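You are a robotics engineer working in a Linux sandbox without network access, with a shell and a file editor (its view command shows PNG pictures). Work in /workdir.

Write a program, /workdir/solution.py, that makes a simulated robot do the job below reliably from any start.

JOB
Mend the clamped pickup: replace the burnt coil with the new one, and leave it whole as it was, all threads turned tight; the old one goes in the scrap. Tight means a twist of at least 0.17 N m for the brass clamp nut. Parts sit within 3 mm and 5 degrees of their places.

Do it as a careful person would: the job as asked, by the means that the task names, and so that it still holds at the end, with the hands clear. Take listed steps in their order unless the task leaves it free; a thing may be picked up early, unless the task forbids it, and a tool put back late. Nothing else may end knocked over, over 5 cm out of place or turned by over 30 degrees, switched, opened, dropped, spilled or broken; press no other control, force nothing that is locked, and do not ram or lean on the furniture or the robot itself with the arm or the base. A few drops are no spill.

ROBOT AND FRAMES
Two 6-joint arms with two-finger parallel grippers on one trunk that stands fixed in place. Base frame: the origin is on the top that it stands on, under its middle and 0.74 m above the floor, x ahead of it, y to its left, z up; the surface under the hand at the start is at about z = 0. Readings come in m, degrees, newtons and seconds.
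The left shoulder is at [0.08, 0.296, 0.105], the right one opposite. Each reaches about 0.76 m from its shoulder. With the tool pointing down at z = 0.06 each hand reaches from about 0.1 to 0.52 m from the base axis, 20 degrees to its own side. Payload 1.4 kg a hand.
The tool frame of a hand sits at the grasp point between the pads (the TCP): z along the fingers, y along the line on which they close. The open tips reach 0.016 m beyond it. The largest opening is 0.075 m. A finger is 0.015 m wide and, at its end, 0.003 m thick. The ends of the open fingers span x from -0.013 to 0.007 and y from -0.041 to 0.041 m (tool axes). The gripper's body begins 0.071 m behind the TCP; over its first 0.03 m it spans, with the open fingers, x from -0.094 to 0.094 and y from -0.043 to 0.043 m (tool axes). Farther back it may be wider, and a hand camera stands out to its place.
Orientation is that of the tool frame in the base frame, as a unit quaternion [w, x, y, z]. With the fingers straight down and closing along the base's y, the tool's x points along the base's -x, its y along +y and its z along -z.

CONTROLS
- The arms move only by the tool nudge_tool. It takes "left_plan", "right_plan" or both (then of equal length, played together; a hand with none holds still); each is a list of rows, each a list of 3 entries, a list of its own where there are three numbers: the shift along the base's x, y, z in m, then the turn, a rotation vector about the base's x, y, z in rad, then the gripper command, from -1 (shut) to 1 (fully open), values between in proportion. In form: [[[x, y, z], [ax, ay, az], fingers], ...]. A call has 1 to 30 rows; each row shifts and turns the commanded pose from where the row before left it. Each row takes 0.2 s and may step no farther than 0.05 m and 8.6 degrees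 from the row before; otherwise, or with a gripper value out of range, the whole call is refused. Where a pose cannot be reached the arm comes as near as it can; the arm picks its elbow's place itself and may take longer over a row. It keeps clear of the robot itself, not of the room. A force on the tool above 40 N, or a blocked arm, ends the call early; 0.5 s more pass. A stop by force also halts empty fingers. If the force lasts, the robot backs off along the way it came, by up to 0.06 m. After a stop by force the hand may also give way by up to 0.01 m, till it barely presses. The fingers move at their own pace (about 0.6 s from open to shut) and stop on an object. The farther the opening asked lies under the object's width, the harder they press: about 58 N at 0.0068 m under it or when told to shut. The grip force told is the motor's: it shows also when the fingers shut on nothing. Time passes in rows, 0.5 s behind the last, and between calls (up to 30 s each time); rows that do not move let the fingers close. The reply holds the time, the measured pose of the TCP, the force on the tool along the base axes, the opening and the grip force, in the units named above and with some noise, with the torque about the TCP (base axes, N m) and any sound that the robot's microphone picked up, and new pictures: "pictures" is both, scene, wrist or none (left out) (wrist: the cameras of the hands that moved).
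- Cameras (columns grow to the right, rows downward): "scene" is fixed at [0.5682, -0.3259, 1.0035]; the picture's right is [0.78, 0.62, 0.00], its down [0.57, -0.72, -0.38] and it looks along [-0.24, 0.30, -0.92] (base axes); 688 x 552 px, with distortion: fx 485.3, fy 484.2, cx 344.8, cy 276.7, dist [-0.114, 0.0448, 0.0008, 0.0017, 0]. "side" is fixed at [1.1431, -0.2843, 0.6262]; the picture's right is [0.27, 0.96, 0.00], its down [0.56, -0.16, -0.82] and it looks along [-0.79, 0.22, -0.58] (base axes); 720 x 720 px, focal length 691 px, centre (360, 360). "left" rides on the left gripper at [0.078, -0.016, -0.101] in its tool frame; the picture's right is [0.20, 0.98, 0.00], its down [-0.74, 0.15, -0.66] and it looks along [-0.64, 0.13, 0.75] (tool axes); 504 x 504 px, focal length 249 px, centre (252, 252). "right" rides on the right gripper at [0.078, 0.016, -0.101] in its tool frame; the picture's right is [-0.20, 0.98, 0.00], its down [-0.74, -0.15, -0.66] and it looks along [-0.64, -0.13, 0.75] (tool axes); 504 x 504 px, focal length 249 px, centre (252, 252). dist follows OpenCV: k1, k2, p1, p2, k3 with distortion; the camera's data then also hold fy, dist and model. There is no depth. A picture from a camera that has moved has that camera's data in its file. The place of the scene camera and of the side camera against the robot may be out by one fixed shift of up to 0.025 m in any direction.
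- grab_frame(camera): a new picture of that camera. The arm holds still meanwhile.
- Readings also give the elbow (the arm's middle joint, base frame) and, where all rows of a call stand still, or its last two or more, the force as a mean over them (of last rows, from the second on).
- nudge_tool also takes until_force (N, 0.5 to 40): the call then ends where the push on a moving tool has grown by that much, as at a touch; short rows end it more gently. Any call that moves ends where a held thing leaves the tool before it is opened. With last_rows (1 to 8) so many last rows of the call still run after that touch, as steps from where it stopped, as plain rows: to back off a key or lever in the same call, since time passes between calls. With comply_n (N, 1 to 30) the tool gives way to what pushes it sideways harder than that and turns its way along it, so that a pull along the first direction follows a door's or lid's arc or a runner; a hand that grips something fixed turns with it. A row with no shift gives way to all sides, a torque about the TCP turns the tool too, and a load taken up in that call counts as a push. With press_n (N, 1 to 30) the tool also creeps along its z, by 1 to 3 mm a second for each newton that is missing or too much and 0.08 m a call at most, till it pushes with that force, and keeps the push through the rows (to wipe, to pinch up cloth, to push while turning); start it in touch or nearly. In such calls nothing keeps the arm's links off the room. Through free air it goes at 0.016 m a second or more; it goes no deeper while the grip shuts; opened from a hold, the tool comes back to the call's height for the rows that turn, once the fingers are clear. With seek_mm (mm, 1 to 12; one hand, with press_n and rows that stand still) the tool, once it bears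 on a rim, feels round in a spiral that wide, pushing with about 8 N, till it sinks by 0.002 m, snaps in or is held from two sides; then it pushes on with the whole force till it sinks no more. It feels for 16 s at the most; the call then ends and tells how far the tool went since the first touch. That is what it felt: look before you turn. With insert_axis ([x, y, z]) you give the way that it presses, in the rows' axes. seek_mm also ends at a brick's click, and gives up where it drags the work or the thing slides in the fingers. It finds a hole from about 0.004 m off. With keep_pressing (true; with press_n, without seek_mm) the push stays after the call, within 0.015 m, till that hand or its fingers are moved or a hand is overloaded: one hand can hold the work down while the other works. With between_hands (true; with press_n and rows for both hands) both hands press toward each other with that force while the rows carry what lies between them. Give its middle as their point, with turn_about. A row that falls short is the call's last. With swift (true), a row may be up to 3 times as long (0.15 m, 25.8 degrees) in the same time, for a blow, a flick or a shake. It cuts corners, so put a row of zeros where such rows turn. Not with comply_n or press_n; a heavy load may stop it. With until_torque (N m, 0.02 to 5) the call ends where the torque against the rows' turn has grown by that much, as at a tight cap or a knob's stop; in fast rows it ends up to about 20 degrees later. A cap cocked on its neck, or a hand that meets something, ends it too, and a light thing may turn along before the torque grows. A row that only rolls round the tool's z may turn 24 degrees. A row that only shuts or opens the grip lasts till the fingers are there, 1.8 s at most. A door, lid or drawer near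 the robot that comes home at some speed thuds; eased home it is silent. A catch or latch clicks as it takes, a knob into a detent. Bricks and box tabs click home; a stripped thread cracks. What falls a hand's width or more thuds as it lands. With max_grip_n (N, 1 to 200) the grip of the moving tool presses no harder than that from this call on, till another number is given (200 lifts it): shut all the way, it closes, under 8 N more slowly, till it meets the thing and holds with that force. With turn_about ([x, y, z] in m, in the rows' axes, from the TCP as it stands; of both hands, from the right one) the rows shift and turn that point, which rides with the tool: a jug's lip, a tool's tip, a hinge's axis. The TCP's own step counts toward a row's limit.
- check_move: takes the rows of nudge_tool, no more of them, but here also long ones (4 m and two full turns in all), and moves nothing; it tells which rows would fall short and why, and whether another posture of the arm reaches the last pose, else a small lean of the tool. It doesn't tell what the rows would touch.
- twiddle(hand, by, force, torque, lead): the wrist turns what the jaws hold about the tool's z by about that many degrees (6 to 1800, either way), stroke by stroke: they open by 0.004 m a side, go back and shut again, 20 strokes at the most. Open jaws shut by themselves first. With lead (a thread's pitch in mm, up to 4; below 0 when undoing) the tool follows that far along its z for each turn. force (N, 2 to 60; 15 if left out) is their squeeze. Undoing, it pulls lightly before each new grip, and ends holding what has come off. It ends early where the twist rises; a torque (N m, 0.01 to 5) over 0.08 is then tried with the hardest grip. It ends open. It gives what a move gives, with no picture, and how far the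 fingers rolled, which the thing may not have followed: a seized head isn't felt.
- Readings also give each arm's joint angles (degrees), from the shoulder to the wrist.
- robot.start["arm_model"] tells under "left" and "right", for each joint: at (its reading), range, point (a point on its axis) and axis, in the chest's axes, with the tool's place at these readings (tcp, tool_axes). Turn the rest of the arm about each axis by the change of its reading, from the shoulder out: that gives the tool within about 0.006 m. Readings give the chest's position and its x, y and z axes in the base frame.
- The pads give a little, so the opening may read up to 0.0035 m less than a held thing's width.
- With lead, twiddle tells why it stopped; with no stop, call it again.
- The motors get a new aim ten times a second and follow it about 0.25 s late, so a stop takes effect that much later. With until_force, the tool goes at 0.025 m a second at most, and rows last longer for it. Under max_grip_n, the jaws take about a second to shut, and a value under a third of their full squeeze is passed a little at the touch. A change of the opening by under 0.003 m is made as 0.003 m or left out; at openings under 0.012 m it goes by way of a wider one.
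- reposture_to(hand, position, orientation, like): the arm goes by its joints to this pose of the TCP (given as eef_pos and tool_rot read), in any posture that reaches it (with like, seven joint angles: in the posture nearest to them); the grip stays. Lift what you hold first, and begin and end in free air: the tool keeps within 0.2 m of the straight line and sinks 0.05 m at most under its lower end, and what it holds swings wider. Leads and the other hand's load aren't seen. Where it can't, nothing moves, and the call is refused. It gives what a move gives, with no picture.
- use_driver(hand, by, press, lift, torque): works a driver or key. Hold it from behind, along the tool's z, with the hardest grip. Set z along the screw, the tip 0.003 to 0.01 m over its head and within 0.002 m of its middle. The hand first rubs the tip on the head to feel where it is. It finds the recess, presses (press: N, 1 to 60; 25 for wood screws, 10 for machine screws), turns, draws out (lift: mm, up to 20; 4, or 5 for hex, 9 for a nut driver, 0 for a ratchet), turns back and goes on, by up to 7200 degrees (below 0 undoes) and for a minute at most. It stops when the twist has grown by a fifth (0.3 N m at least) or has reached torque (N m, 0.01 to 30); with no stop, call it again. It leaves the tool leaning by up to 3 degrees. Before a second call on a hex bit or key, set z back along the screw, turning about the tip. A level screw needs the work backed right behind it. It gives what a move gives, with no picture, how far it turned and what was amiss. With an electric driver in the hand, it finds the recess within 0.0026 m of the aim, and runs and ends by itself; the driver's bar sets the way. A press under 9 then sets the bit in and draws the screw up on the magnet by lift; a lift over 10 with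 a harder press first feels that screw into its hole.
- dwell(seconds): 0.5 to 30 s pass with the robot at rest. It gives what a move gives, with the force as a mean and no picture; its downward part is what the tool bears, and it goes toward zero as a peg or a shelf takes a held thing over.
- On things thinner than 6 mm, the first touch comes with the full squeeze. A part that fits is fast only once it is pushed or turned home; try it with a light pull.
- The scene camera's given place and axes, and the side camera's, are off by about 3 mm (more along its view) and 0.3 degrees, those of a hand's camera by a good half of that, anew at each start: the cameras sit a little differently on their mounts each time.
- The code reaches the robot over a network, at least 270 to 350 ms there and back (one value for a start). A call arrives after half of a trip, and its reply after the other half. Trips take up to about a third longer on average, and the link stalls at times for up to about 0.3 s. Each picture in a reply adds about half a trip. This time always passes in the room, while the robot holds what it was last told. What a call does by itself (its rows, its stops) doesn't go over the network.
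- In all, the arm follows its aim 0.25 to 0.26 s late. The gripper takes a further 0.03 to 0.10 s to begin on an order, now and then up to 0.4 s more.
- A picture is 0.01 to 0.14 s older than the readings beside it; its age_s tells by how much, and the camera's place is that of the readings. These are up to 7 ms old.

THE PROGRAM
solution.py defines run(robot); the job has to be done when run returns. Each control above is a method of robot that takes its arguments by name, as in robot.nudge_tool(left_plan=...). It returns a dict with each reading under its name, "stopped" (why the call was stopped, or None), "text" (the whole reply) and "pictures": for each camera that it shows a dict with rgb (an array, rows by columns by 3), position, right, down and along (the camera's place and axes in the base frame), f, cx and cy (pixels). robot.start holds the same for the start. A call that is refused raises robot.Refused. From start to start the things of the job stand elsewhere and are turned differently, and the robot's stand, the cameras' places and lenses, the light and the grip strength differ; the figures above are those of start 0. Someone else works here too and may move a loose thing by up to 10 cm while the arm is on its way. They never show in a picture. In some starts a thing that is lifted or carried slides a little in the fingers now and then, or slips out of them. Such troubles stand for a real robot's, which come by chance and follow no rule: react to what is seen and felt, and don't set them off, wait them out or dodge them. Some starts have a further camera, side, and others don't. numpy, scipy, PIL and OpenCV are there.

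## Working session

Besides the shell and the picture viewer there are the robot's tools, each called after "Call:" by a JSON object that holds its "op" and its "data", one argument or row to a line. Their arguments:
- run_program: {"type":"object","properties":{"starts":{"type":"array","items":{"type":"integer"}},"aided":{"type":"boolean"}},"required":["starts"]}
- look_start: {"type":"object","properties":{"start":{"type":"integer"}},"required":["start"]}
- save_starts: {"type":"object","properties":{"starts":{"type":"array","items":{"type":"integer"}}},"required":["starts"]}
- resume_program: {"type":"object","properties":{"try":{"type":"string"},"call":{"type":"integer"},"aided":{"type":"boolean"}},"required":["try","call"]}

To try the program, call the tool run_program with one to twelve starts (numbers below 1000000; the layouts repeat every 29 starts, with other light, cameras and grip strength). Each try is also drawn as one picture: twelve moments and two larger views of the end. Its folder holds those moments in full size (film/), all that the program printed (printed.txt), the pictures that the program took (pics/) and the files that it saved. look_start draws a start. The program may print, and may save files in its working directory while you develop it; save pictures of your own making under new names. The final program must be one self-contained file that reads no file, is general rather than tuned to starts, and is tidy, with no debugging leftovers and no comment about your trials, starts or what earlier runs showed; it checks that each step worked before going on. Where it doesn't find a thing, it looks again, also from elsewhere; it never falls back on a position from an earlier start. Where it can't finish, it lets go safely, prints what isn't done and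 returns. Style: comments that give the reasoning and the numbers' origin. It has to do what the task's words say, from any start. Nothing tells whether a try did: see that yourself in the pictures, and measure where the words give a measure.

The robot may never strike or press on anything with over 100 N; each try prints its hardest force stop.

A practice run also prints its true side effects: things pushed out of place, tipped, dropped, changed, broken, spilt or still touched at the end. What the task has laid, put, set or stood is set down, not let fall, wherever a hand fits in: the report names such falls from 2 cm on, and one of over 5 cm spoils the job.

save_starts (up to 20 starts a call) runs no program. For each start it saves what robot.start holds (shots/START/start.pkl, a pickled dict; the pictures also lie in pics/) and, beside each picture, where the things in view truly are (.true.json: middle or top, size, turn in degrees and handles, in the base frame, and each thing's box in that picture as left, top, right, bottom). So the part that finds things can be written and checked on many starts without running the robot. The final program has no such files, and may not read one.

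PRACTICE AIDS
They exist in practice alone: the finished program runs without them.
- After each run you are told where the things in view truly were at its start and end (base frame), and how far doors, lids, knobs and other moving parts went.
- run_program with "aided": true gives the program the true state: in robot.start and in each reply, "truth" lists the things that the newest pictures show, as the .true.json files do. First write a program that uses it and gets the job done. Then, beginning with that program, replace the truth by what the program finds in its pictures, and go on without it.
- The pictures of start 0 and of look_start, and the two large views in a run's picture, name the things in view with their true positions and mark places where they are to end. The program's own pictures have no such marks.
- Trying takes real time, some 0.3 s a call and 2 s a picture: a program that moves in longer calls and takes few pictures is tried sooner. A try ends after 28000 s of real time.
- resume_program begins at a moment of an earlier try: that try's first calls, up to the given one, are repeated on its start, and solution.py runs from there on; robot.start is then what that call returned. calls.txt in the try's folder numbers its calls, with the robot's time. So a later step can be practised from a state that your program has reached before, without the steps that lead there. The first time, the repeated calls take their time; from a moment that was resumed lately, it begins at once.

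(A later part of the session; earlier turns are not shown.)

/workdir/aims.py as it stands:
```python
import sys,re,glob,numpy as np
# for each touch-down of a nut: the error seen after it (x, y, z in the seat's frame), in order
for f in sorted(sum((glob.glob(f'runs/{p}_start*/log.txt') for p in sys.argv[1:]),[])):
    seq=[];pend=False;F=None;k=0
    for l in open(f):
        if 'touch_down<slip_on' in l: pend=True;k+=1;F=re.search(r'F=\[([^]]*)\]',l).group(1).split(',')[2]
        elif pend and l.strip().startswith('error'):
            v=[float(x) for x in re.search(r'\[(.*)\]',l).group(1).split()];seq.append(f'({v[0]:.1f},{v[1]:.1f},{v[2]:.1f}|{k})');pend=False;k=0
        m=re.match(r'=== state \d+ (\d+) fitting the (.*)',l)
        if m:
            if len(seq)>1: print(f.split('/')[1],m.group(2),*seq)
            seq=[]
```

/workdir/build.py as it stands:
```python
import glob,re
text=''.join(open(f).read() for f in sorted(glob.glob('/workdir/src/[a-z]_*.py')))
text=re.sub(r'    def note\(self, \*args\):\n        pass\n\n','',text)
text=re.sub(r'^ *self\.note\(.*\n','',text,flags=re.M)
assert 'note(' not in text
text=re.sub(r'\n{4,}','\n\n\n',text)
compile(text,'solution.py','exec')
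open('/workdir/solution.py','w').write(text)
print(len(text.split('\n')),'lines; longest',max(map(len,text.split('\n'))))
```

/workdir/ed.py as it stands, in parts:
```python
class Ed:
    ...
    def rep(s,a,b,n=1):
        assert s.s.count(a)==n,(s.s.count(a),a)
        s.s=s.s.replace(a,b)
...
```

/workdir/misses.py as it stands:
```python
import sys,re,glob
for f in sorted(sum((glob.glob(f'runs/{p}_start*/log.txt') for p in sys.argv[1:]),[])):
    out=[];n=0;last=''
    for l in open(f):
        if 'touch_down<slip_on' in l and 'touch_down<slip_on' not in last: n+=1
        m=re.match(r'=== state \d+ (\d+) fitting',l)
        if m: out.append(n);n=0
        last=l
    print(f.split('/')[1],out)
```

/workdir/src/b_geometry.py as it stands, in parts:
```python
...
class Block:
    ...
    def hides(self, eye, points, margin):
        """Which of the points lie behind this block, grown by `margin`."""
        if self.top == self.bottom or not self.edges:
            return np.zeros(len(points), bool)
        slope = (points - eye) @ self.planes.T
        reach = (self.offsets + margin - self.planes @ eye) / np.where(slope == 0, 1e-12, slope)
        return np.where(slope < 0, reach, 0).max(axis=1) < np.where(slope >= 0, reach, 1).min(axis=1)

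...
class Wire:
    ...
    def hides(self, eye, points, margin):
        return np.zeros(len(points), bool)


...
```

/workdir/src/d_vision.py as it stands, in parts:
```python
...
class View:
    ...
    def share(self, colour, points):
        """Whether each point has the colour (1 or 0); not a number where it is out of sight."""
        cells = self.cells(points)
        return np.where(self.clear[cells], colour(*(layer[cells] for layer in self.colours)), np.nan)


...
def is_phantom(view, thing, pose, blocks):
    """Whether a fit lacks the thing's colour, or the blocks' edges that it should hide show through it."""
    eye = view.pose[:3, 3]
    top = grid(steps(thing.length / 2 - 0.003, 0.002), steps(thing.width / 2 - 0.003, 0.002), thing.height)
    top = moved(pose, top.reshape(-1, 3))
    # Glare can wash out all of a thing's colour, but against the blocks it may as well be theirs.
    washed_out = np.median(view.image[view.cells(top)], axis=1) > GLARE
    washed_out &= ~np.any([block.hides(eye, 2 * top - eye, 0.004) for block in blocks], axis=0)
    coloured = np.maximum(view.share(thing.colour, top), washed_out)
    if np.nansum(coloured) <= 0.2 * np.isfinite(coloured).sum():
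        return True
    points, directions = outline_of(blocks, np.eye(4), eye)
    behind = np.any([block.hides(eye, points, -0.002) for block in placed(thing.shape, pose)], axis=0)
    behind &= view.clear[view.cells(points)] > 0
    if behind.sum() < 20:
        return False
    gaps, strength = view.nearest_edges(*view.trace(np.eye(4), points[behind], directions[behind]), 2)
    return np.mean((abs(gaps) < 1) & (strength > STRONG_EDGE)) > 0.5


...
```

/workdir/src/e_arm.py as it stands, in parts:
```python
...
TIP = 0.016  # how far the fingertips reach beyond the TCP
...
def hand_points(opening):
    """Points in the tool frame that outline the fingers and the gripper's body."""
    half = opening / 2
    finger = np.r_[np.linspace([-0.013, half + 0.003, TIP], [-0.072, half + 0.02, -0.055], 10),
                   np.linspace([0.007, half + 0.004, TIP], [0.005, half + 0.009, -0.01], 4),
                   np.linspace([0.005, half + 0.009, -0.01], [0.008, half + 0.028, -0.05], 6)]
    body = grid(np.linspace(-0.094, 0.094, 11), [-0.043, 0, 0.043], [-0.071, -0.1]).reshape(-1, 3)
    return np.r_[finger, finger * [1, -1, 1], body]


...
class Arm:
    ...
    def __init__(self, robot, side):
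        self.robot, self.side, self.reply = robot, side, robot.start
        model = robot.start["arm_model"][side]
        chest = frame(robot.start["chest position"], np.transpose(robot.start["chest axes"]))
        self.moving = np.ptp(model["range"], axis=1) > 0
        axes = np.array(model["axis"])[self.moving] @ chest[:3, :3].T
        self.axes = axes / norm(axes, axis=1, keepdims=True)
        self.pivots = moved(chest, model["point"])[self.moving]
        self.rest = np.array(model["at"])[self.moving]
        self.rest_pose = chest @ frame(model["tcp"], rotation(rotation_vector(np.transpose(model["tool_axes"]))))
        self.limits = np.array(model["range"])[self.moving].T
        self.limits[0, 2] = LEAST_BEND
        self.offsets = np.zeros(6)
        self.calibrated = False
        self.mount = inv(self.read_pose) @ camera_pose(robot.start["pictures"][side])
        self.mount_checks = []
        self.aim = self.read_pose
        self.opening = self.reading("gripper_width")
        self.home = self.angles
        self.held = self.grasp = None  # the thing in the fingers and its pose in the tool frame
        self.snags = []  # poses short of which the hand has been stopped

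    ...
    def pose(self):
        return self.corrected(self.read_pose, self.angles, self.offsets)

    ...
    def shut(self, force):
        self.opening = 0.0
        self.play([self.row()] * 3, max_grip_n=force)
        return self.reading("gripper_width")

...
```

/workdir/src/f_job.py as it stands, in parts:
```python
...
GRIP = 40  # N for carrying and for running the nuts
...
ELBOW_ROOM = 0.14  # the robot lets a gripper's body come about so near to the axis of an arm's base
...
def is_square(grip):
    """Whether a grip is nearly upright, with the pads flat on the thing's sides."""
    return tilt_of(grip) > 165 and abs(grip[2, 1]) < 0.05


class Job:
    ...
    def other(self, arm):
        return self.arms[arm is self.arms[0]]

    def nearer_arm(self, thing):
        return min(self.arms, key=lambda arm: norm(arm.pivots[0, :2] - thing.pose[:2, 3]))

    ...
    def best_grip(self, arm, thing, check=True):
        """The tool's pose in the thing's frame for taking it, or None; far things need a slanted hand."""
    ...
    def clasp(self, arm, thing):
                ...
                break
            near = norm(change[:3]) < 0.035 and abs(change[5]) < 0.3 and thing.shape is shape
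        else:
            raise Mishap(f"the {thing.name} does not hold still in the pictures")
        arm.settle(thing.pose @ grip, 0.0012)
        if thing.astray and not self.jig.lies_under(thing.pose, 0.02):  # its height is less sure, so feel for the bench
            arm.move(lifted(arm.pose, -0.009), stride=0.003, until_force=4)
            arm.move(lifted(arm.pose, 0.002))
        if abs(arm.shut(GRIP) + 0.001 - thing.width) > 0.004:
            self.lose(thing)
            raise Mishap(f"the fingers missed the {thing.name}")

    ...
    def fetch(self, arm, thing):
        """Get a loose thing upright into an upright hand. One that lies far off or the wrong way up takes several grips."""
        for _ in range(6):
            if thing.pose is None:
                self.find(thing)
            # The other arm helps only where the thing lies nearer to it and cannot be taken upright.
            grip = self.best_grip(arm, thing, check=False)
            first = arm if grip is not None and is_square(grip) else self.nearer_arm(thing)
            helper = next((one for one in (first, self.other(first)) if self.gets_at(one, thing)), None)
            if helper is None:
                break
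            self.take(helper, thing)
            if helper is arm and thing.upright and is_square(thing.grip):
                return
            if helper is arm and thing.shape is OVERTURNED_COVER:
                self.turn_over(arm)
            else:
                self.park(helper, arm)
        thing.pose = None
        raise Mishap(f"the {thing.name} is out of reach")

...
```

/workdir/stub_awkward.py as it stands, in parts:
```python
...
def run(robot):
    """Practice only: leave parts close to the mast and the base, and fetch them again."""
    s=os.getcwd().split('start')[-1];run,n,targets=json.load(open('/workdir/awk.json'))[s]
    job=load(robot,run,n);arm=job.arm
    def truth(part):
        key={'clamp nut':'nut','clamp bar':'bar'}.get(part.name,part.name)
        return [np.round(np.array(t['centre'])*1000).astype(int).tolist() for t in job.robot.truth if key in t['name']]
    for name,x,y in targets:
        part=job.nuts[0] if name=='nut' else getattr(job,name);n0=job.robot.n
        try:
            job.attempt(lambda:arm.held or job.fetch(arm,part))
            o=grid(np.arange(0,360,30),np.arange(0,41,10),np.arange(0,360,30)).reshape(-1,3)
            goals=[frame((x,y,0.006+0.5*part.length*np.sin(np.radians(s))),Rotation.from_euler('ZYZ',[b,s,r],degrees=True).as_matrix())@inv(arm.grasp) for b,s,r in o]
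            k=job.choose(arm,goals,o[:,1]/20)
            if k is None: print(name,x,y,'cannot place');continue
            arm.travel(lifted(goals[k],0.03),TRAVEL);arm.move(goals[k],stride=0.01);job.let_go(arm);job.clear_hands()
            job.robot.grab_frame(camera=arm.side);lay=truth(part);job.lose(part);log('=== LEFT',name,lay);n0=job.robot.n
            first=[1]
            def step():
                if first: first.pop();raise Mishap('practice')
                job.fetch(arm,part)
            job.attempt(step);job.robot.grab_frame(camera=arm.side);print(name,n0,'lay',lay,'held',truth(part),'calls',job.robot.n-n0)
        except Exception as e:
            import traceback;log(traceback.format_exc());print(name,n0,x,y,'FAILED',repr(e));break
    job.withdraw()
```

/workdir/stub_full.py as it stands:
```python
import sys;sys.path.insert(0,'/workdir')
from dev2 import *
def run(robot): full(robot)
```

```bash
cd /workdir && python3 - <<'E'
from ed import Ed
with Ed('src/e_arm.py') as e:
    e.rep('''    finger = np.r_[np.linspace([-0.013, half + 0.003, TIP], [-0.072, half + 0.02, -0.055], 10),
''','''    finger = np.r_[np.linspace([-0.013, half + 0.003, TIP], [-0.072, half + 0.02, -0.055], 10),
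                   np.linspace([-0.013, half, TIP], [-0.075, half + 0.004, -0.055], 10),
''')
    e.rep('''[-0.043, 0, 0.043], [-0.071, -0.1])''','''np.linspace(-0.043, 0.043, 5), [-0.071, -0.1])''')
    e.rep('''  # poses short of which the hand has been stopped''','''  # poses at which the hand has been stopped or has missed''')
with Ed('src/f_job.py') as e:
    e.rep('''        if abs(arm.shut(GRIP) + 0.001 - thing.width) > 0.004:
''','''        if abs(arm.shut(GRIP) + 0.001 - thing.width) > 0.004:
            arm.snags.append(arm.pose)
''')
    e.rep('''            # The other arm helps only where the thing lies nearer to it and cannot be taken upright.
            grip = self.best_grip(arm, thing, check=False)
            first = arm if grip is not None and is_square(grip) else self.nearer_arm(thing)
''','''            # The other arm helps where the thing lies close to its base, or nearer to it and cannot be taken upright.
            grip = self.best_grip(arm, thing, check=False)
            roomy = norm(thing.pose[:2, 3] - self.other(arm).pivots[0, :2]) > ELBOW_ROOM + 0.05
            first = arm if roomy and grip is not None and is_square(grip) else self.nearer_arm(thing)
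''')
with Ed('src/d_vision.py') as e:
    e.rep('''    coloured = np.maximum(view.share(thing.colour, top), washed_out)
''','''    hidden = np.any([block.hides(eye, top, 0.002) for block in blocks], axis=0)
    coloured = np.maximum(view.share(thing.colour, top), washed_out)[~hidden]
''')
E
echo '{"204":["036_start204",119,[["nut",0.18,-0.28],["nut",0.11,-0.18],["nut",0.07,0.07],["nut",0.30,-0.2],["nut",0.16,0.0]]]}' > awk.json
sed -i 's/job.attempt(lambda:arm.held or job.fetch(arm,part))/job.attempt(lambda:arm.held or job.fetch(arm,part));job.make_way(arm)/' stub_awkward.py; cp stub_awkward.py solution.py
```

```text
(no output)
```

Call:
{"op": "resume_program", "data": {
  "try": "036_start204",
  "call": 119,
  "aided": true
}}

```text
start 204: the program ran to its end; ended at 353 s after 30 calls; force stops 0; side effects: none; picture: runs/047_start204/film.png
truly, at the start (base frame, m): potting jig middle [0.194, 0.048, 0.033], turned -51.0 degrees; magnet plate middle [0.194, 0.048, 0.028], turned -51.0 degrees; new coil middle [0.391, -0.051, 0.013], turned 60.0 degrees; cream pickup cover middle [0.194, 0.048, 0.034], turned -51.0 degrees; blue clamp bar middle [0.194, 0.048, 0.048], turned -51.0 degrees; brass clamp nut middle [0.155, 0.096, 0.059], turned -51.0 degrees; brass clamp nut middle [0.234, 0.0, 0.059], turned -51.0 degrees; scrap top [0.788, 0.058, 0.004], turned 19.0 degrees; pickup leaflet middle [0.367, 0.343, 0.133], turned -1.0 degrees; coil board middle [0.53, -0.005, 0.005], turned 0.0 degrees; scrap tray middle [0.788, 0.058, 0.013], turned 19.0 degrees
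truly, at the end (base frame, m): potting jig middle [0.194, 0.048, 0.033], turned -51.0 degrees; magnet plate middle [0.194, 0.048, 0.028], turned -51.0 degrees; new coil middle [0.391, -0.051, 0.013], turned 60.0 degrees; cream pickup cover middle [0.194, 0.048, 0.034], turned -51.0 degrees; blue clamp bar middle [0.194, 0.049, 0.048], turned -51.0 degrees; brass clamp nut middle [0.155, 0.097, 0.059], turned -51.0 degrees; brass clamp nut middle [0.167, -0.075, 0.006], turned -176.0 degrees; scrap top [0.788, 0.058, 0.004], turned 19.0 degrees; pickup leaflet middle [0.367, 0.343, 0.133], turned -1.0 degrees; coil board middle [0.53, -0.005, 0.005], turned 0.0 degrees; scrap tray middle [0.788, 0.058, 0.013], turned 19.0 degrees
nut 119 0.18 -0.28 FAILED Mishap('the left hand was stopped on its way')
```

```bash
cd /workdir && echo '{"204":["036_start204",119,[["nut",0.12,-0.15],["nut",0.07,0.07],["nut",0.30,-0.15],["nut",0.16,0.0],["nut",0.085,0.05],["nut",0.12,0.16]]]}' > awk.json
```

```text
(no output)
```

Call:
{"op": "resume_program", "data": {
  "try": "036_start204",
  "call": 119,
  "aided": true
}}

```text
start 204: the program ran to its end; ended at 746 s after 260 calls; force stops 0; side effects: none; picture: runs/048_start204/film.png
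truly, at the start (base frame, m): potting jig middle [0.194, 0.048, 0.033], turned -51.0 degrees; magnet plate middle [0.194, 0.048, 0.028], turned -51.0 degrees; new coil middle [0.391, -0.051, 0.013], turned 60.0 degrees; cream pickup cover middle [0.194, 0.048, 0.034], turned -51.0 degrees; blue clamp bar middle [0.194, 0.048, 0.048], turned -51.0 degrees; brass clamp nut middle [0.155, 0.096, 0.059], turned -51.0 degrees; brass clamp nut middle [0.234, 0.0, 0.059], turned -51.0 degrees; scrap top [0.788, 0.058, 0.004], turned 19.0 degrees; pickup leaflet middle [0.367, 0.343, 0.133], turned -1.0 degrees; coil board middle [0.53, -0.005, 0.005], turned 0.0 degrees; scrap tray middle [0.788, 0.058, 0.013], turned 19.0 degrees
truly, at the end (base frame, m): potting jig middle [0.194, 0.048, 0.033], turned -51.0 degrees; magnet plate middle [0.194, 0.048, 0.028], turned -51.0 degrees; new coil middle [0.391, -0.051, 0.013], turned 60.0 degrees; cream pickup cover middle [0.194, 0.048, 0.034], turned -51.0 degrees; blue clamp bar middle [0.194, 0.048, 0.048], turned -51.0 degrees; brass clamp nut middle [0.155, 0.097, 0.059], turned -37.0 degrees; brass clamp nut middle [0.229, 0.147, 0.006], turned 139.0 degrees; scrap top [0.788, 0.058, 0.004], turned 19.0 degrees; pickup leaflet middle [0.367, 0.343, 0.133], turned -1.0 degrees; coil board middle [0.53, -0.005, 0.005], turned 0.0 degrees
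Trying again: practice.
nut 142 lay [[155, 97, 59], [105, -150, 6]] held [[155, 97, 59], [180, -76, 23]] calls 48
Trying again: practice.
nut 199 lay [[155, 97, 59], [59, 68, 6]] held [[155, 97, 59], [168, -79, 22]] calls 50
Trying again: practice.
nut 256 lay [[155, 97, 59], [287, -154, 6]] held [[155, 97, 59], [286, -155, 23]] calls 20
Trying again: practice.
nut 283 lay [[155, 97, 59], [148, 0, 6]] held [[155, 97, 59], [147, 0, 20]] calls 18
Trying again: practice.
nut 308 lay [[155, 97, 59], [75, 52, 6]] held [[155, 97, 59], [74, 52, 22]] calls 26
Trying again: practice.
nut 343 lay [[155, 97, 59], [112, 157, 6]] held [[155, 97, 59], [112, 158, 22]] calls 25
```

```bash
cd /workdir && python3 build.py && cp solution.py sol_049.py && cp stub_full.py solution.py
```

```text
1777 lines; longest 131
```

Call:
{"op": "run_program", "data": {
  "starts": [210,211,220,221,222,223,224,225,226,227,228,229],
  "aided": false
}}

```text
start 210: the program ran to its end; ended at 1736 s after 884 calls; force stops 0; side effects: none; picture: runs/049_start210/film.png
truly, at the start (base frame, m): potting jig middle [0.199, -0.118, 0.033], turned 41.0 degrees; magnet plate middle [0.199, -0.118, 0.028], turned 41.0 degrees; new coil middle [0.333, -0.003, 0.007], turned 120.0 degrees; cream pickup cover middle [0.199, -0.118, 0.034], turned 41.0 degrees; blue clamp bar middle [0.199, -0.118, 0.048], turned 41.0 degrees; brass clamp nut middle [0.152, -0.158, 0.059], turned 41.0 degrees; brass clamp nut middle [0.246, -0.078, 0.059], turned 41.0 degrees; scrap top [0.8, 0.07, 0.004], turned 3.0 degrees; pickup leaflet middle [0.404, 0.333, 0.133], turned -7.0 degrees; coil board middle [0.54, -0.001, 0.005], turned 8.0 degrees
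truly, at the end (base frame, m): potting jig middle [0.198, -0.118, 0.033], turned 40.0 degrees; magnet plate middle [0.198, -0.118, 0.028], turned 40.0 degrees; new coil middle [0.198, -0.118, 0.031], turned -140.0 degrees; cream pickup cover middle [0.198, -0.119, 0.034], turned 41.0 degrees; blue clamp bar middle [0.199, -0.12, 0.047], turned 40.0 degrees; brass clamp nut middle [0.151, -0.159, 0.058], turned 122.0 degrees; brass clamp nut middle [0.246, -0.078, 0.058], turned 109.0 degrees; burnt coil middle [0.79, 0.065, 0.011], turned 73.0 degrees; scrap top [0.8, 0.07, 0.004], turned 3.0 degrees; pickup leaflet middle [0.404, 0.333, 0.133], turned -7.0 degrees; coil board middle [0.54, -0.001, 0.005], turned 8.0 degrees
done

start 211: the program ran to its end; ended at 1617 s after 796 calls; force stops 0; side effects: none; picture: runs/049_start211/film.png
truly, at the start (base frame, m): potting jig middle [0.184, -0.13, 0.033], turned -6.0 degrees; magnet plate middle [0.184, -0.13, 0.028], turned -6.0 degrees; new coil middle [0.555, -0.076, 0.016], turned -56.0 degrees; cream pickup cover middle [0.184, -0.13, 0.034], turned -6.0 degrees; blue clamp bar middle [0.184, -0.13, 0.048], turned -6.0 degrees; brass clamp nut middle [0.123, -0.123, 0.059], turned -6.0 degrees; brass clamp nut middle [0.246, -0.137, 0.059], turned -6.0 degrees; scrap top [0.735, 0.104, 0.004], turned 24.0 degrees; pickup leaflet middle [0.356, 0.361, 0.133], turned -2.0 degrees; coil board middle [0.468, 0.003, 0.005], turned -13.0 degrees; scrap tray middle [0.735, 0.104, 0.013], turned 24.0 degrees
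truly, at the end (base frame, m): potting jig middle [0.184, -0.13, 0.033], turned -7.0 degrees; magnet plate middle [0.184, -0.13, 0.028], turned -7.0 degrees; new coil middle [0.183, -0.131, 0.031], turned 173.0 degrees; cream pickup cover middle [0.182, -0.131, 0.034], turned -7.0 degrees; blue clamp bar middle [0.183, -0.129, 0.047], turned -7.0 degrees; brass clamp nut middle [0.122, -0.122, 0.058], turned 45.0 degrees; brass clamp nut middle [0.245, -0.138, 0.058], turned 36.0 degrees; burnt coil middle [0.73, 0.094, 0.011], turned 60.0 degrees; scrap top [0.735, 0.104, 0.004], turned 24.0 degrees; pickup leaflet middle [0.356, 0.361, 0.133], turned -2.0 degrees; coil board middle [0.468, 0.003, 0.005], turned -13.0 degrees; scrap tray middle [0.735, 0.104, 0.013], turned 24.0 degrees
done

start 220: the program ran to its end; ended at 1628 s after 798 calls; force stops 0; side effects: none; picture: runs/049_start220/film.png
truly, at the start (base frame, m): potting jig middle [0.266, -0.18, 0.033], turned -23.0 degrees; magnet plate middle [0.266, -0.18, 0.028], turned -23.0 degrees; new coil middle [0.403, -0.053, 0.016], turned 124.0 degrees; cream pickup cover middle [0.266, -0.18, 0.034], turned -23.0 degrees; blue clamp bar middle [0.266, -0.18, 0.048], turned -23.0 degrees; brass clamp nut middle [0.209, -0.155, 0.059], turned -23.0 degrees; brass clamp nut middle [0.323, -0.204, 0.059], turned -23.0 degrees; scrap top [0.78, 0.054, 0.004], turned 0.0 degrees; pickup leaflet middle [0.398, 0.34, 0.133], turned -6.0 degrees; coil board middle [0.528, 0.004, 0.005], turned 1.0 degrees; scrap tray middle [0.78, 0.054, 0.013], turned 0.0 degrees
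truly, at the end (base frame, m): potting jig middle [0.265, -0.18, 0.033], turned -23.0 degrees; magnet plate middle [0.265, -0.18, 0.028], turned -23.0 degrees; new coil middle [0.265, -0.181, 0.031], turned -23.0 degrees; cream pickup cover middle [0.264, -0.18, 0.034], turned -23.0 degrees; blue clamp bar middle [0.265, -0.179, 0.047], turned -23.0 degrees; brass clamp nut middle [0.208, -0.156, 0.058], turned 24.0 degrees; brass clamp nut middle [0.322, -0.205, 0.058], turned 67.0 degrees; burnt coil middle [0.751, 0.046, 0.011], turned -112.0 degrees; scrap top [0.771, 0.055, 0.004], turned -2.0 degrees; pickup leaflet middle [0.398, 0.34, 0.133], turned -6.0 degrees; coil board middle [0.528, 0.004, 0.005], turned 1.0 degrees; scrap tray middle [0.771, 0.055, 0.013], turned -2.0 degrees
done

start 221: the program ran to its end; ended at 1640 s after 796 calls; force stops 0; side effects: none; picture: runs/049_start221/film.png
truly, at the start (base frame, m): potting jig middle [0.252, 0.267, 0.033], turned -117.0 degrees; magnet plate middle [0.252, 0.267, 0.028], turned -117.0 degrees; new coil middle [0.232, 0.02, 0.013], turned -146.0 degrees; cream pickup cover middle [0.252, 0.267, 0.034], turned -117.0 degrees; blue clamp bar middle [0.252, 0.267, 0.048], turned -117.0 degrees; brass clamp nut middle [0.28, 0.323, 0.059], turned -117.0 degrees; brass clamp nut middle [0.225, 0.212, 0.059], turned -117.0 degrees; scrap top [0.433, -0.372, 0.004], turned -76.0 degrees; scrap tray middle [0.433, -0.372, 0.013], turned -76.0 degrees; coil board middle [0.298, -0.125, 0.005], turned -92.0 degrees; blue cloth middle [0.366, 0.543, 0.019], its own corners [[0.316, 0.53, 0.001], [0.378, 0.455, 0.001], [0.385, 0.476, 0.063], [0.406, 0.681, 0.001]], 24% lying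 open; pickup leaflet middle [0.626, 0.034, 0.133], turned -91.0 degrees; grey t-shirt middle [0.115, 0.556, 0.041], its own corners (two of the hem, then the upper outer ends) [[-0.021, 0.6, 0.002], [0.115, 0.574, 0.001], [0.029, 0.479, 0.003], [0.045, 0.635, 0.001]], the middle of its top edge [0.254, 0.547, 0.009], 13% lying open
truly, at the end (base frame, m): potting jig middle [0.252, 0.267, 0.033], turned -116.0 degrees; magnet plate middle [0.252, 0.267, 0.028], turned -116.0 degrees; cream pickup cover middle [0.253, 0.267, 0.034], turned -117.0 degrees; blue clamp bar middle [0.253, 0.267, 0.047], turned -116.0 degrees; brass clamp nut middle [0.279, 0.323, 0.058], turned -146.0 degrees; brass clamp nut middle [0.224, 0.212, 0.058], turned -79.0 degrees; burnt coil middle [0.425, -0.372, 0.011], turned 111.0 degrees; scrap top [0.427, -0.373, 0.004], turned -76.0 degrees; scrap tray middle [0.427, -0.373, 0.013], turned -76.0 degrees; coil board middle [0.298, -0.124, 0.005], turned -92.0 degrees; blue cloth middle [0.366, 0.543, 0.019], its own corners [[0.316, 0.53, 0.001], [0.378, 0.455, 0.001], [0.385, 0.476, 0.064], [0.406, 0.681, 0.001]], 24% lying open; pickup leaflet middle [0.626, 0.034, 0.133], turned -91.0 degrees; grey t-shirt middle [0.115, 0.556, 0.041], its own corners (two of the hem, then the upper outer ends) [[-0.021, 0.6, 0.002], [0.115, 0.574, 0.001], [0.029, 0.479, 0.003], [0.045, 0.635, 0.001]], the middle of its top edge [0.254, 0.547, 0.009], 13% lying open
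done

start 222: the program ran to its end; ended at 1633 s after 750 calls; force stops 0; side effects: none; picture: runs/049_start222/film.png
truly, at the start (base frame, m): potting jig middle [0.218, 0.157, 0.033], turned -72.0 degrees; magnet plate middle [0.218, 0.157, 0.028], turned -72.0 degrees; new coil middle [0.217, 0.029, 0.007], turned -160.0 degrees; cream pickup cover middle [0.218, 0.157, 0.034], turned -72.0 degrees; blue clamp bar middle [0.218, 0.157, 0.048], turned -72.0 degrees; brass clamp nut middle [0.199, 0.216, 0.059], turned -72.0 degrees; brass clamp nut middle [0.237, 0.098, 0.059], turned -72.0 degrees; scrap top [0.337, -0.378, 0.004], turned -111.0 degrees; scrap tray middle [0.337, -0.378, 0.013], turned -111.0 degrees; coil board middle [0.292, -0.133, 0.005], turned -91.0 degrees; blue cloth middle [0.366, 0.543, 0.019], its own corners [[0.316, 0.53, 0.001], [0.378, 0.455, 0.001], [0.385, 0.476, 0.063], [0.406, 0.681, 0.001]], 24% lying open; pickup leaflet middle [0.62, 0.051, 0.133], turned -78.0 degrees; grey t-shirt middle [0.115, 0.556, 0.041], its own corners (two of the hem, then the upper outer ends) [[-0.021, 0.6, 0.002], [0.115, 0.574, 0.001], [0.029, 0.479, 0.003], [0.045, 0.635, 0.001]], the middle of its top edge [0.254, 0.547, 0.009], 13% lying open
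truly, at the end (base frame, m): potting jig middle [0.218, 0.157, 0.033], turned -72.0 degrees; magnet plate middle [0.218, 0.157, 0.028], turned -72.0 degrees; cream pickup cover middle [0.218, 0.157, 0.034], turned -72.0 degrees; blue clamp bar middle [0.219, 0.158, 0.047], turned -72.0 degrees; brass clamp nut middle [0.199, 0.216, 0.058], turned 22.0 degrees; brass clamp nut middle [0.237, 0.098, 0.058], turned 1.0 degrees; burnt coil middle [0.345, -0.384, 0.011], turned 58.0 degrees; scrap top [0.344, -0.384, 0.004], turned -111.0 degrees; scrap tray middle [0.344, -0.384, 0.013], turned -111.0 degrees; coil board middle [0.292, -0.133, 0.005], turned -91.0 degrees; blue cloth middle [0.366, 0.543, 0.019], its own corners [[0.316, 0.53, 0.001], [0.378, 0.455, 0.001], [0.385, 0.476, 0.063], [0.406, 0.681, 0.001]], 24% lying open; pickup leaflet middle [0.62, 0.051, 0.133], turned -78.0 degrees; grey t-shirt middle [0.115, 0.556, 0.041], its own corners (two of the hem, then the upper outer ends) [[-0.021, 0.6, 0.002], [0.115, 0.574, 0.001], [0.029, 0.479, 0.003], [0.045, 0.635, 0.001]], the middle of its top edge [0.254, 0.547, 0.009], 13% lying open
done

start 223: the program ran to its end; ended at 2049 s after 1163 calls; force stops 0; side effects: none; picture: runs/049_start223/film.png
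truly, at the start (base frame, m): potting jig middle [0.175, 0.21, 0.033], turned -84.0 degrees; magnet plate middle [0.175, 0.21, 0.028], turned -84.0 degrees; new coil middle [0.277, 0.145, 0.007], turned 4.0 degrees; cream pickup cover middle [0.175, 0.21, 0.034], turned -84.0 degrees; blue clamp bar middle [0.175, 0.21, 0.048], turned -84.0 degrees; brass clamp nut middle [0.169, 0.272, 0.059], turned -84.0 degrees; brass clamp nut middle [0.181, 0.149, 0.059], turned -84.0 degrees; scrap top [0.376, -0.296, 0.004], turned -90.0 degrees; scrap tray middle [0.376, -0.296, 0.013], turned -90.0 degrees; pickup leaflet middle [0.626, 0.151, 0.133], turned -97.0 degrees; coil board middle [0.302, -0.042, 0.005], turned -93.0 degrees; blue cloth middle [0.366, 0.643, 0.019], its own corners [[0.316, 0.63, 0.001], [0.378, 0.555, 0.001], [0.385, 0.576, 0.063], [0.406, 0.781, 0.001]], 24% lying open
truly, at the end (base frame, m): potting jig middle [0.179, 0.213, 0.033], turned -88.0 degrees; magnet plate middle [0.179, 0.213, 0.028], turned -88.0 degrees; cream pickup cover middle [0.18, 0.213, 0.034], turned -88.0 degrees; blue clamp bar middle [0.18, 0.213, 0.047], turned -88.0 degrees; brass clamp nut middle [0.177, 0.275, 0.058], turned -37.0 degrees; brass clamp nut middle [0.182, 0.151, 0.058], turned -10.0 degrees; burnt coil middle [0.379, -0.295, 0.011], turned -103.0 degrees; scrap top [0.376, -0.296, 0.004], turned -90.0 degrees; scrap tray middle [0.376, -0.296, 0.013], turned -90.0 degrees; pickup leaflet middle [0.626, 0.151, 0.133], turned -97.0 degrees; coil board middle [0.304, -0.042, 0.005], turned -93.0 degrees; blue cloth middle [0.366, 0.643, 0.019], its own corners [[0.316, 0.63, 0.001], [0.378, 0.555, 0.001], [0.385, 0.576, 0.063], [0.406, 0.781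, 0.001]], 24% lying open
done

start 224: the program ran to its end; ended at 1807 s after 884 calls; force stops 0; side effects: none; picture: runs/049_start224/film.png
truly, at the start (base frame, m): potting jig middle [0.191, 0.217, 0.033], turned -99.0 degrees; magnet plate middle [0.191, 0.217, 0.028], turned -99.0 degrees; new coil middle [0.241, 0.033, 0.016], turned -35.0 degrees; cream pickup cover middle [0.191, 0.217, 0.034], turned -99.0 degrees; blue clamp bar middle [0.191, 0.217, 0.048], turned -99.0 degrees; brass clamp nut middle [0.201, 0.279, 0.059], turned -99.0 degrees; brass clamp nut middle [0.182, 0.156, 0.059], turned -99.0 degrees; scrap top [0.388, -0.295, 0.004], turned -81.0 degrees; scrap tray middle [0.388, -0.295, 0.013], turned -81.0 degrees; pickup leaflet middle [0.663, 0.171, 0.133], turned -91.0 degrees; coil board middle [0.297, -0.045, 0.005], turned -82.0 degrees; blue cloth middle [0.366, 0.643, 0.019], its own corners [[0.316, 0.63, 0.001], [0.378, 0.555, 0.001], [0.385, 0.576, 0.063], [0.406, 0.781, 0.001]], 24% lying open
truly, at the end (base frame, m): potting jig middle [0.19, 0.219, 0.033], turned -97.0 degrees; magnet plate middle [0.19, 0.22, 0.028], turned -97.0 degrees; cream pickup cover middle [0.191, 0.22, 0.034], turned -97.0 degrees; blue clamp bar middle [0.19, 0.219, 0.047], turned -97.0 degrees; brass clamp nut middle [0.197, 0.281, 0.058], turned -35.0 degrees; brass clamp nut middle [0.182, 0.158, 0.058], turned -46.0 degrees; burnt coil middle [0.38, -0.295, 0.011], turned 104.0 degrees; scrap top [0.382, -0.296, 0.004], turned -81.0 degrees; scrap tray middle [0.382, -0.296, 0.013], turned -81.0 degrees; pickup leaflet middle [0.663, 0.171, 0.133], turned -91.0 degrees; coil board middle [0.297,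 -0.045, 0.005], turned -82.0 degrees; blue cloth middle [0.366, 0.643, 0.019], its own corners [[0.316, 0.63, 0.001], [0.378, 0.555, 0.001], [0.385, 0.576, 0.063], [0.406, 0.781, 0.001]], 24% lying open
done

start 225: the program ran to its end; ended at 1597 s after 755 calls; force stops 0; side effects: none; picture: runs/049_start225/film.png
truly, at the start (base frame, m): potting jig middle [0.24, 0.192, 0.033], turned -98.0 degrees; magnet plate middle [0.24, 0.192, 0.028], turned -98.0 degrees; new coil middle [0.273, -0.172, 0.016], turned -157.0 degrees; cream pickup cover middle [0.24, 0.192, 0.034], turned -98.0 degrees; blue clamp bar middle [0.24, 0.192, 0.048], turned -98.0 degrees; brass clamp nut middle [0.248, 0.253, 0.059], turned -98.0 degrees; brass clamp nut middle [0.231, 0.13, 0.059], turned -98.0 degrees; scrap top [0.327, -0.393, 0.004], turned -88.0 degrees; scrap tray middle [0.327, -0.393, 0.013], turned -88.0 degrees; blue cloth middle [0.366, 0.543, 0.019], its own corners [[0.316, 0.53, 0.001], [0.378, 0.455, 0.001], [0.385, 0.476, 0.063], [0.406, 0.681, 0.001]], 24% lying open; coil board middle [0.287, -0.081, 0.005], turned -92.0 degrees; pickup leaflet middle [0.614, 0.011, 0.133], turned -76.0 degrees; grey t-shirt middle [0.115, 0.556, 0.041], its own corners (two of the hem, then the upper outer ends) [[-0.021, 0.6, 0.002], [0.115, 0.574, 0.001], [0.029, 0.479, 0.003], [0.045, 0.635, 0.001]], the middle of its top edge [0.254, 0.547, 0.009], 13% lying open
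truly, at the end (base frame, m): potting jig middle [0.24, 0.192, 0.033], turned -98.0 degrees; magnet plate middle [0.241, 0.192, 0.028], turned -97.0 degrees; cream pickup cover middle [0.241, 0.192, 0.034], turned -98.0 degrees; blue clamp bar middle [0.241, 0.192, 0.047], turned -98.0 degrees; brass clamp nut middle [0.248, 0.253, 0.058], turned -50.0 degrees; brass clamp nut middle [0.232, 0.13, 0.058], turned -35.0 degrees; burnt coil middle [0.321, -0.394, 0.011], turned 102.0 degrees; scrap top [0.32, -0.394, 0.004], turned -88.0 degrees; scrap tray middle [0.32, -0.394, 0.013], turned -88.0 degrees; blue cloth middle [0.366, 0.543, 0.019], its own corners [[0.316, 0.53, 0.001], [0.378, 0.455, 0.001], [0.385, 0.476, 0.063], [0.406, 0.681, 0.001]], 24% lying open; coil board middle [0.288, -0.081, 0.005], turned -92.0 degrees; pickup leaflet middle [0.614, 0.011, 0.133], turned -76.0 degrees; grey t-shirt middle [0.115, 0.556, 0.041], its own corners (two of the hem, then the upper outer ends) [[-0.021, 0.6, 0.002], [0.115, 0.574, 0.001], [0.029, 0.479, 0.003], [0.045, 0.635, 0.001]], the middle of its top edge [0.254, 0.547, 0.009], 13% lying open
done

start 226: the program ran to its end; ended at 1970 s after 1205 calls; force stops 0; side effects: none; picture: runs/049_start226/film.png
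truly, at the start (base frame, m): potting jig middle [0.175, 0.207, 0.033], turned -84.0 degrees; magnet plate middle [0.175, 0.207, 0.028], turned -84.0 degrees; new coil middle [0.122, 0.008, 0.016], turned 136.0 degrees; cream pickup cover middle [0.175, 0.207, 0.034], turned -84.0 degrees; blue clamp bar middle [0.175, 0.207, 0.048], turned -84.0 degrees; brass clamp nut middle [0.168, 0.269, 0.059], turned -84.0 degrees; brass clamp nut middle [0.182, 0.145, 0.059], turned -84.0 degrees; scrap top [0.275, -0.295, 0.004], turned -89.0 degrees; scrap tray middle [0.275, -0.295, 0.013], turned -89.0 degrees; pickup leaflet middle [0.526, 0.096, 0.133], turned -80.0 degrees; coil board middle [0.193, -0.032, 0.005], turned -87.0 degrees; blue cloth middle [0.266, 0.643, 0.019], its own corners [[0.216, 0.63, 0.001], [0.278, 0.555, 0.001], [0.285, 0.576, 0.063], [0.306, 0.781, 0.001]], 24% lying open
truly, at the end (base frame, m): potting jig middle [0.189, 0.212, 0.033], turned -93.0 degrees; magnet plate middle [0.189, 0.213, 0.028], turned -93.0 degrees; cream pickup cover middle [0.19, 0.213, 0.034], turned -93.0 degrees; blue clamp bar middle [0.19, 0.213, 0.047], turned -93.0 degrees; brass clamp nut middle [0.193, 0.274, 0.058], turned 108.0 degrees; brass clamp nut middle [0.185, 0.15, 0.058], turned -83.0 degrees; burnt coil middle [0.272, -0.286, 0.011], turned -102.0 degrees; scrap top [0.275, -0.295, 0.004], turned -89.0 degrees; scrap tray middle [0.275, -0.295, 0.013], turned -89.0 degrees; pickup leaflet middle [0.526, 0.096, 0.133], turned -80.0 degrees; coil board middle [0.193, -0.032, 0.005], turned -87.0 degrees; blue cloth middle [0.266, 0.643, 0.019], its own corners [[0.216, 0.63, 0.001], [0.278, 0.555, 0.001], [0.285, 0.576, 0.063], [0.306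, 0.781, 0.001]], 24% lying open
done

start 227: the program ran to its end; ended at 1680 s after 809 calls; force stops 0; side effects: none; picture: runs/049_start227/film.png
truly, at the start (base frame, m): potting jig middle [0.176, 0.144, 0.033], turned -7.0 degrees; magnet plate middle [0.176, 0.144, 0.028], turned -7.0 degrees; new coil middle [0.233, -0.167, 0.016], turned -96.0 degrees; cream pickup cover middle [0.176, 0.144, 0.034], turned -7.0 degrees; blue clamp bar middle [0.176, 0.144, 0.048], turned -7.0 degrees; brass clamp nut middle [0.114, 0.151, 0.059], turned -7.0 degrees; brass clamp nut middle [0.237, 0.136, 0.059], turned -7.0 degrees; scrap top [0.37, -0.342, 0.004], turned -106.0 degrees; scrap tray middle [0.37, -0.342, 0.013], turned -106.0 degrees; blue cloth middle [0.366, 0.543, 0.019], its own corners [[0.316, 0.53, 0.001], [0.378, 0.455, 0.001], [0.385, 0.476, 0.063], [0.406, 0.681, 0.001]], 24% lying open; coil board middle [0.297, -0.076, 0.005], turned -84.0 degrees; pickup leaflet middle [0.623, 0.065, 0.133], turned -81.0 degrees; grey t-shirt middle [0.115, 0.556, 0.041], its own corners (two of the hem, then the upper outer ends) [[-0.021, 0.6, 0.002], [0.115, 0.574, 0.001], [0.029, 0.479, 0.003], [0.045, 0.635, 0.001]], the middle of its top edge [0.254, 0.547, 0.009], 13% lying open
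truly, at the end (base frame, m): potting jig middle [0.176, 0.145, 0.033], turned -5.0 degrees; magnet plate middle [0.176, 0.145, 0.028], turned -5.0 degrees; new coil middle [0.176, 0.146, 0.031], turned -5.0 degrees; cream pickup cover middle [0.177, 0.145, 0.034], turned -5.0 degrees; blue clamp bar middle [0.175, 0.144, 0.047], turned -5.0 degrees; brass clamp nut middle [0.114, 0.151, 0.058], turned -22.0 degrees; brass clamp nut middle [0.238, 0.14, 0.058], turned -7.0 degrees; burnt coil middle [0.368, -0.341, 0.011], turned 64.0 degrees; scrap top [0.37, -0.342, 0.004], turned -106.0 degrees; scrap tray middle [0.37, -0.342, 0.013], turned -106.0 degrees; blue cloth middle [0.366, 0.543, 0.019], its own corners [[0.316, 0.53, 0.001], [0.378, 0.455, 0.001], [0.385, 0.476, 0.063], [0.406, 0.681, 0.001]], 24% lying open; coil board middle [0.297, -0.076, 0.005], turned -84.0 degrees; pickup leaflet middle [0.623, 0.065, 0.133], turned -81.0 degrees; grey t-shirt middle [0.115, 0.556, 0.041], its own corners (two of the hem, then the upper outer ends) [[-0.021, 0.6, 0.002], [0.115, 0.574, 0.001], [0.029, 0.479, 0.003], [0.045, 0.635, 0.001]], the middle of its top edge [0.254, 0.547, 0.009], 13% lying open
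done

start 228: the program ran to its end; ended at 1786 s after 887 calls; force stops 0; side effects: none; picture: runs/049_start228/film.png
truly, at the start (base frame, m): potting jig middle [0.238, 0.297, 0.033], turned -124.0 degrees; magnet plate middle [0.238, 0.297, 0.028], turned -124.0 degrees; new coil middle [0.271, -0.211, 0.016], turned 102.0 degrees; cream pickup cover middle [0.238, 0.297, 0.034], turned -124.0 degrees; blue clamp bar middle [0.238, 0.297, 0.048], turned -124.0 degrees; brass clamp nut middle [0.272, 0.348, 0.059], turned -124.0 degrees; brass clamp nut middle [0.203, 0.245, 0.059], turned -124.0 degrees; scrap top [0.354, -0.369, 0.004], turned -55.0 degrees; scrap tray middle [0.354, -0.369, 0.013], turned -55.0 degrees; coil board middle [0.305, -0.11, 0.005], turned -96.0 degrees; blue cloth middle [0.366, 0.543, 0.019], its own corners [[0.316, 0.53, 0.001], [0.378, 0.455, 0.001], [0.385, 0.476, 0.063], [0.406, 0.681, 0.001]], 24% lying open; pickup leaflet middle [0.607, 0.009, 0.133], turned -94.0 degrees; grey t-shirt middle [0.115, 0.556, 0.041], its own corners (two of the hem, then the upper outer ends) [[-0.021, 0.6, 0.002], [0.115, 0.574, 0.001], [0.029, 0.479, 0.003], [0.045, 0.635, 0.001]], the middle of its top edge [0.254, 0.547, 0.009], 13% lying open
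truly, at the end (base frame, m): potting jig middle [0.237, 0.296, 0.033], turned -123.0 degrees; magnet plate middle [0.237, 0.296, 0.028], turned -123.0 degrees; cream pickup cover middle [0.237, 0.294, 0.034], turned -124.0 degrees; blue clamp bar middle [0.238, 0.295, 0.047], turned -123.0 degrees; brass clamp nut middle [0.271, 0.348, 0.058], turned -111.0 degrees; brass clamp nut middle [0.203, 0.244, 0.058], turned 63.0 degrees; burnt coil middle [0.356, -0.369, 0.011], turned 134.0 degrees; scrap top [0.354, -0.369, 0.004], turned -55.0 degrees; scrap tray middle [0.354, -0.369, 0.013], turned -55.0 degrees; coil board middle [0.305, -0.11, 0.005], turned -96.0 degrees; blue cloth middle [0.366, 0.543, 0.019], its own corners [[0.316, 0.53, 0.001], [0.378, 0.455, 0.001], [0.386, 0.474, 0.06], [0.406, 0.681, 0.001]], 24% lying open; pickup leaflet middle [0.607, 0.009, 0.133], turned -94.0 degrees; grey t-shirt middle [0.115, 0.556, 0.041], its own corners (two of the hem, then the upper outer ends) [[-0.021, 0.6, 0.002], [0.115, 0.574, 0.001], [0.029, 0.479, 0.003], [0.045, 0.635, 0.001]], the middle of its top edge [0.254, 0.547, 0.009], 13% lying open
done

start 229: the program ran to its end; ended at 1733 s after 858 calls; force stops 0; side effects: none; picture: runs/049_start229/film.png
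truly, at the start (base frame, m): potting jig middle [0.265, 0.247, 0.033], turned -92.0 degrees; magnet plate middle [0.265, 0.247, 0.028], turned -92.0 degrees; new coil middle [0.22, 0.059, 0.016], turned 38.0 degrees; cream pickup cover middle [0.265, 0.247, 0.034], turned -92.0 degrees; blue clamp bar middle [0.265, 0.247, 0.048], turned -92.0 degrees; brass clamp nut middle [0.267, 0.309, 0.059], turned -92.0 degrees; brass clamp nut middle [0.263, 0.185, 0.059], turned -92.0 degrees; scrap top [0.415, -0.265, 0.004], turned -89.0 degrees; scrap tray middle [0.415, -0.265, 0.013], turned -89.0 degrees; pickup leaflet middle [0.616, 0.124, 0.133], turned -83.0 degrees; coil board middle [0.303, -0.021, 0.005], turned -79.0 degrees; blue cloth middle [0.366, 0.643, 0.019], its own corners [[0.316, 0.63, 0.001], [0.378, 0.555, 0.001], [0.385, 0.576, 0.063], [0.406, 0.781, 0.001]], 24% lying open
truly, at the end (base frame, m): potting jig middle [0.266, 0.247, 0.033], turned -91.0 degrees; magnet plate middle [0.266, 0.248, 0.028], turned -91.0 degrees; cream pickup cover middle [0.267, 0.248, 0.034], turned -91.0 degrees; blue clamp bar middle [0.266, 0.248, 0.047], turned -92.0 degrees; brass clamp nut middle [0.267, 0.309, 0.058], turned -20.0 degrees; brass clamp nut middle [0.264, 0.185, 0.058], turned -70.0 degrees; burnt coil middle [0.415, -0.264, 0.011], turned -100.0 degrees; scrap top [0.415, -0.265, 0.004], turned -89.0 degrees; scrap tray middle [0.415, -0.265, 0.013], turned -89.0 degrees; pickup leaflet middle [0.616, 0.124, 0.133], turned -83.0 degrees; coil board middle [0.303, -0.021, 0.005], turned -79.0 degrees; blue cloth middle [0.366, 0.643, 0.019], its own corners [[0.316, 0.63, 0.001], [0.378, 0.555, 0.001], [0.385, 0.576, 0.063], [0.406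, 0.781, 0.001]], 24% lying open
done
```

```bash
cd /workdir && python3 misses.py 049 | tail -15; python3 aims.py 049 | tail -20; grep -c "MISHAP" runs/049_*/log.txt | tr '\n' ' '; grep -h "leant\|blocked\|crack\|thud" runs/049_*/log.txt | cut -c1-60,150-300 | head; for s in runs/049_*; do grep -h "area" $s/log.txt | tr '\n' ' '; done
```

```text
049_start210 [1, 1, 1, 2, 1]
049_start211 [1, 1, 1, 1, 2]
049_start220 [1, 1, 1, 1, 1]
049_start221 [1, 2, 1, 1, 1]
049_start222 [1, 1, 1, 1, 1]
049_start223 [1, 2, 1, 2, 1]
049_start224 [1, 1, 1, 1, 3]
049_start225 [1, 1, 1, 1, 1]
049_start226 [2, 1, 1, 1, 1]
049_start227 [1, 1, 1, 1, 1]
049_start228 [1, 1, 1, 1, 1]
049_start229 [1, 7, 1, 1, 1]
049_start210 clamp nut (-0.1,-0.4,8.4|1) (-0.8,-1.1,1.4|1)
049_start211 clamp nut (-1.2,-0.4,8.8|3) (0.1,-1.2,1.7|1)
049_start221 cover (-0.4,1.2,12.8|1) (0.1,-0.1,-0.3|1)
049_start223 cover (1.5,0.2,13.0|1) (-0.4,0.1,1.0|1)
049_start223 clamp nut (-0.3,-0.9,7.2|1) (-0.5,1.0,0.0|1)
049_start224 clamp nut (0.1,-2.7,7.2|1) (-1.0,-1.7,6.8|1) (0.0,-0.1,0.5|1)
049_start226 new coil (0.2,-0.3,10.3|1) (0.2,-0.6,1.0|1)
049_start229 cover (1.1,1.4,14.9|3) (3.4,0.8,15.0|1) (1.1,0.4,14.5|1) (2.9,1.3,14.8|1) (1.4,0.5,14.6|1) (2.5,2.7,14.9|1) (1.5,-0.8,1.6|1)
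runs/049_start210/log.txt:0 runs/049_start211/log.txt:0 runs/049_start220/log.txt:0 runs/049_start221/log.txt:0 runs/049_start222/log.txt:0 runs/049_start223/log.txt:0 runs/049_start224/log.txt:0 runs/049_start225/log.txt:0 runs/049_start226/log.txt:0 runs/049_start227/log.txt:0 runs/049_start228/log.txt:0 runs/049_start229/log.txt:0       area 0.821546052631579       area 0.7882401315789473       area 0.7808388157894737       area 0.7327302631578947       area 0.7364309210526315       area 0.725328947368421       area 0.8104440789473684       area 0.7586348684210527       area 0.7068256578947368       area 0.6920230263157895       area 0.7660361842105263       area 0.703125 
```

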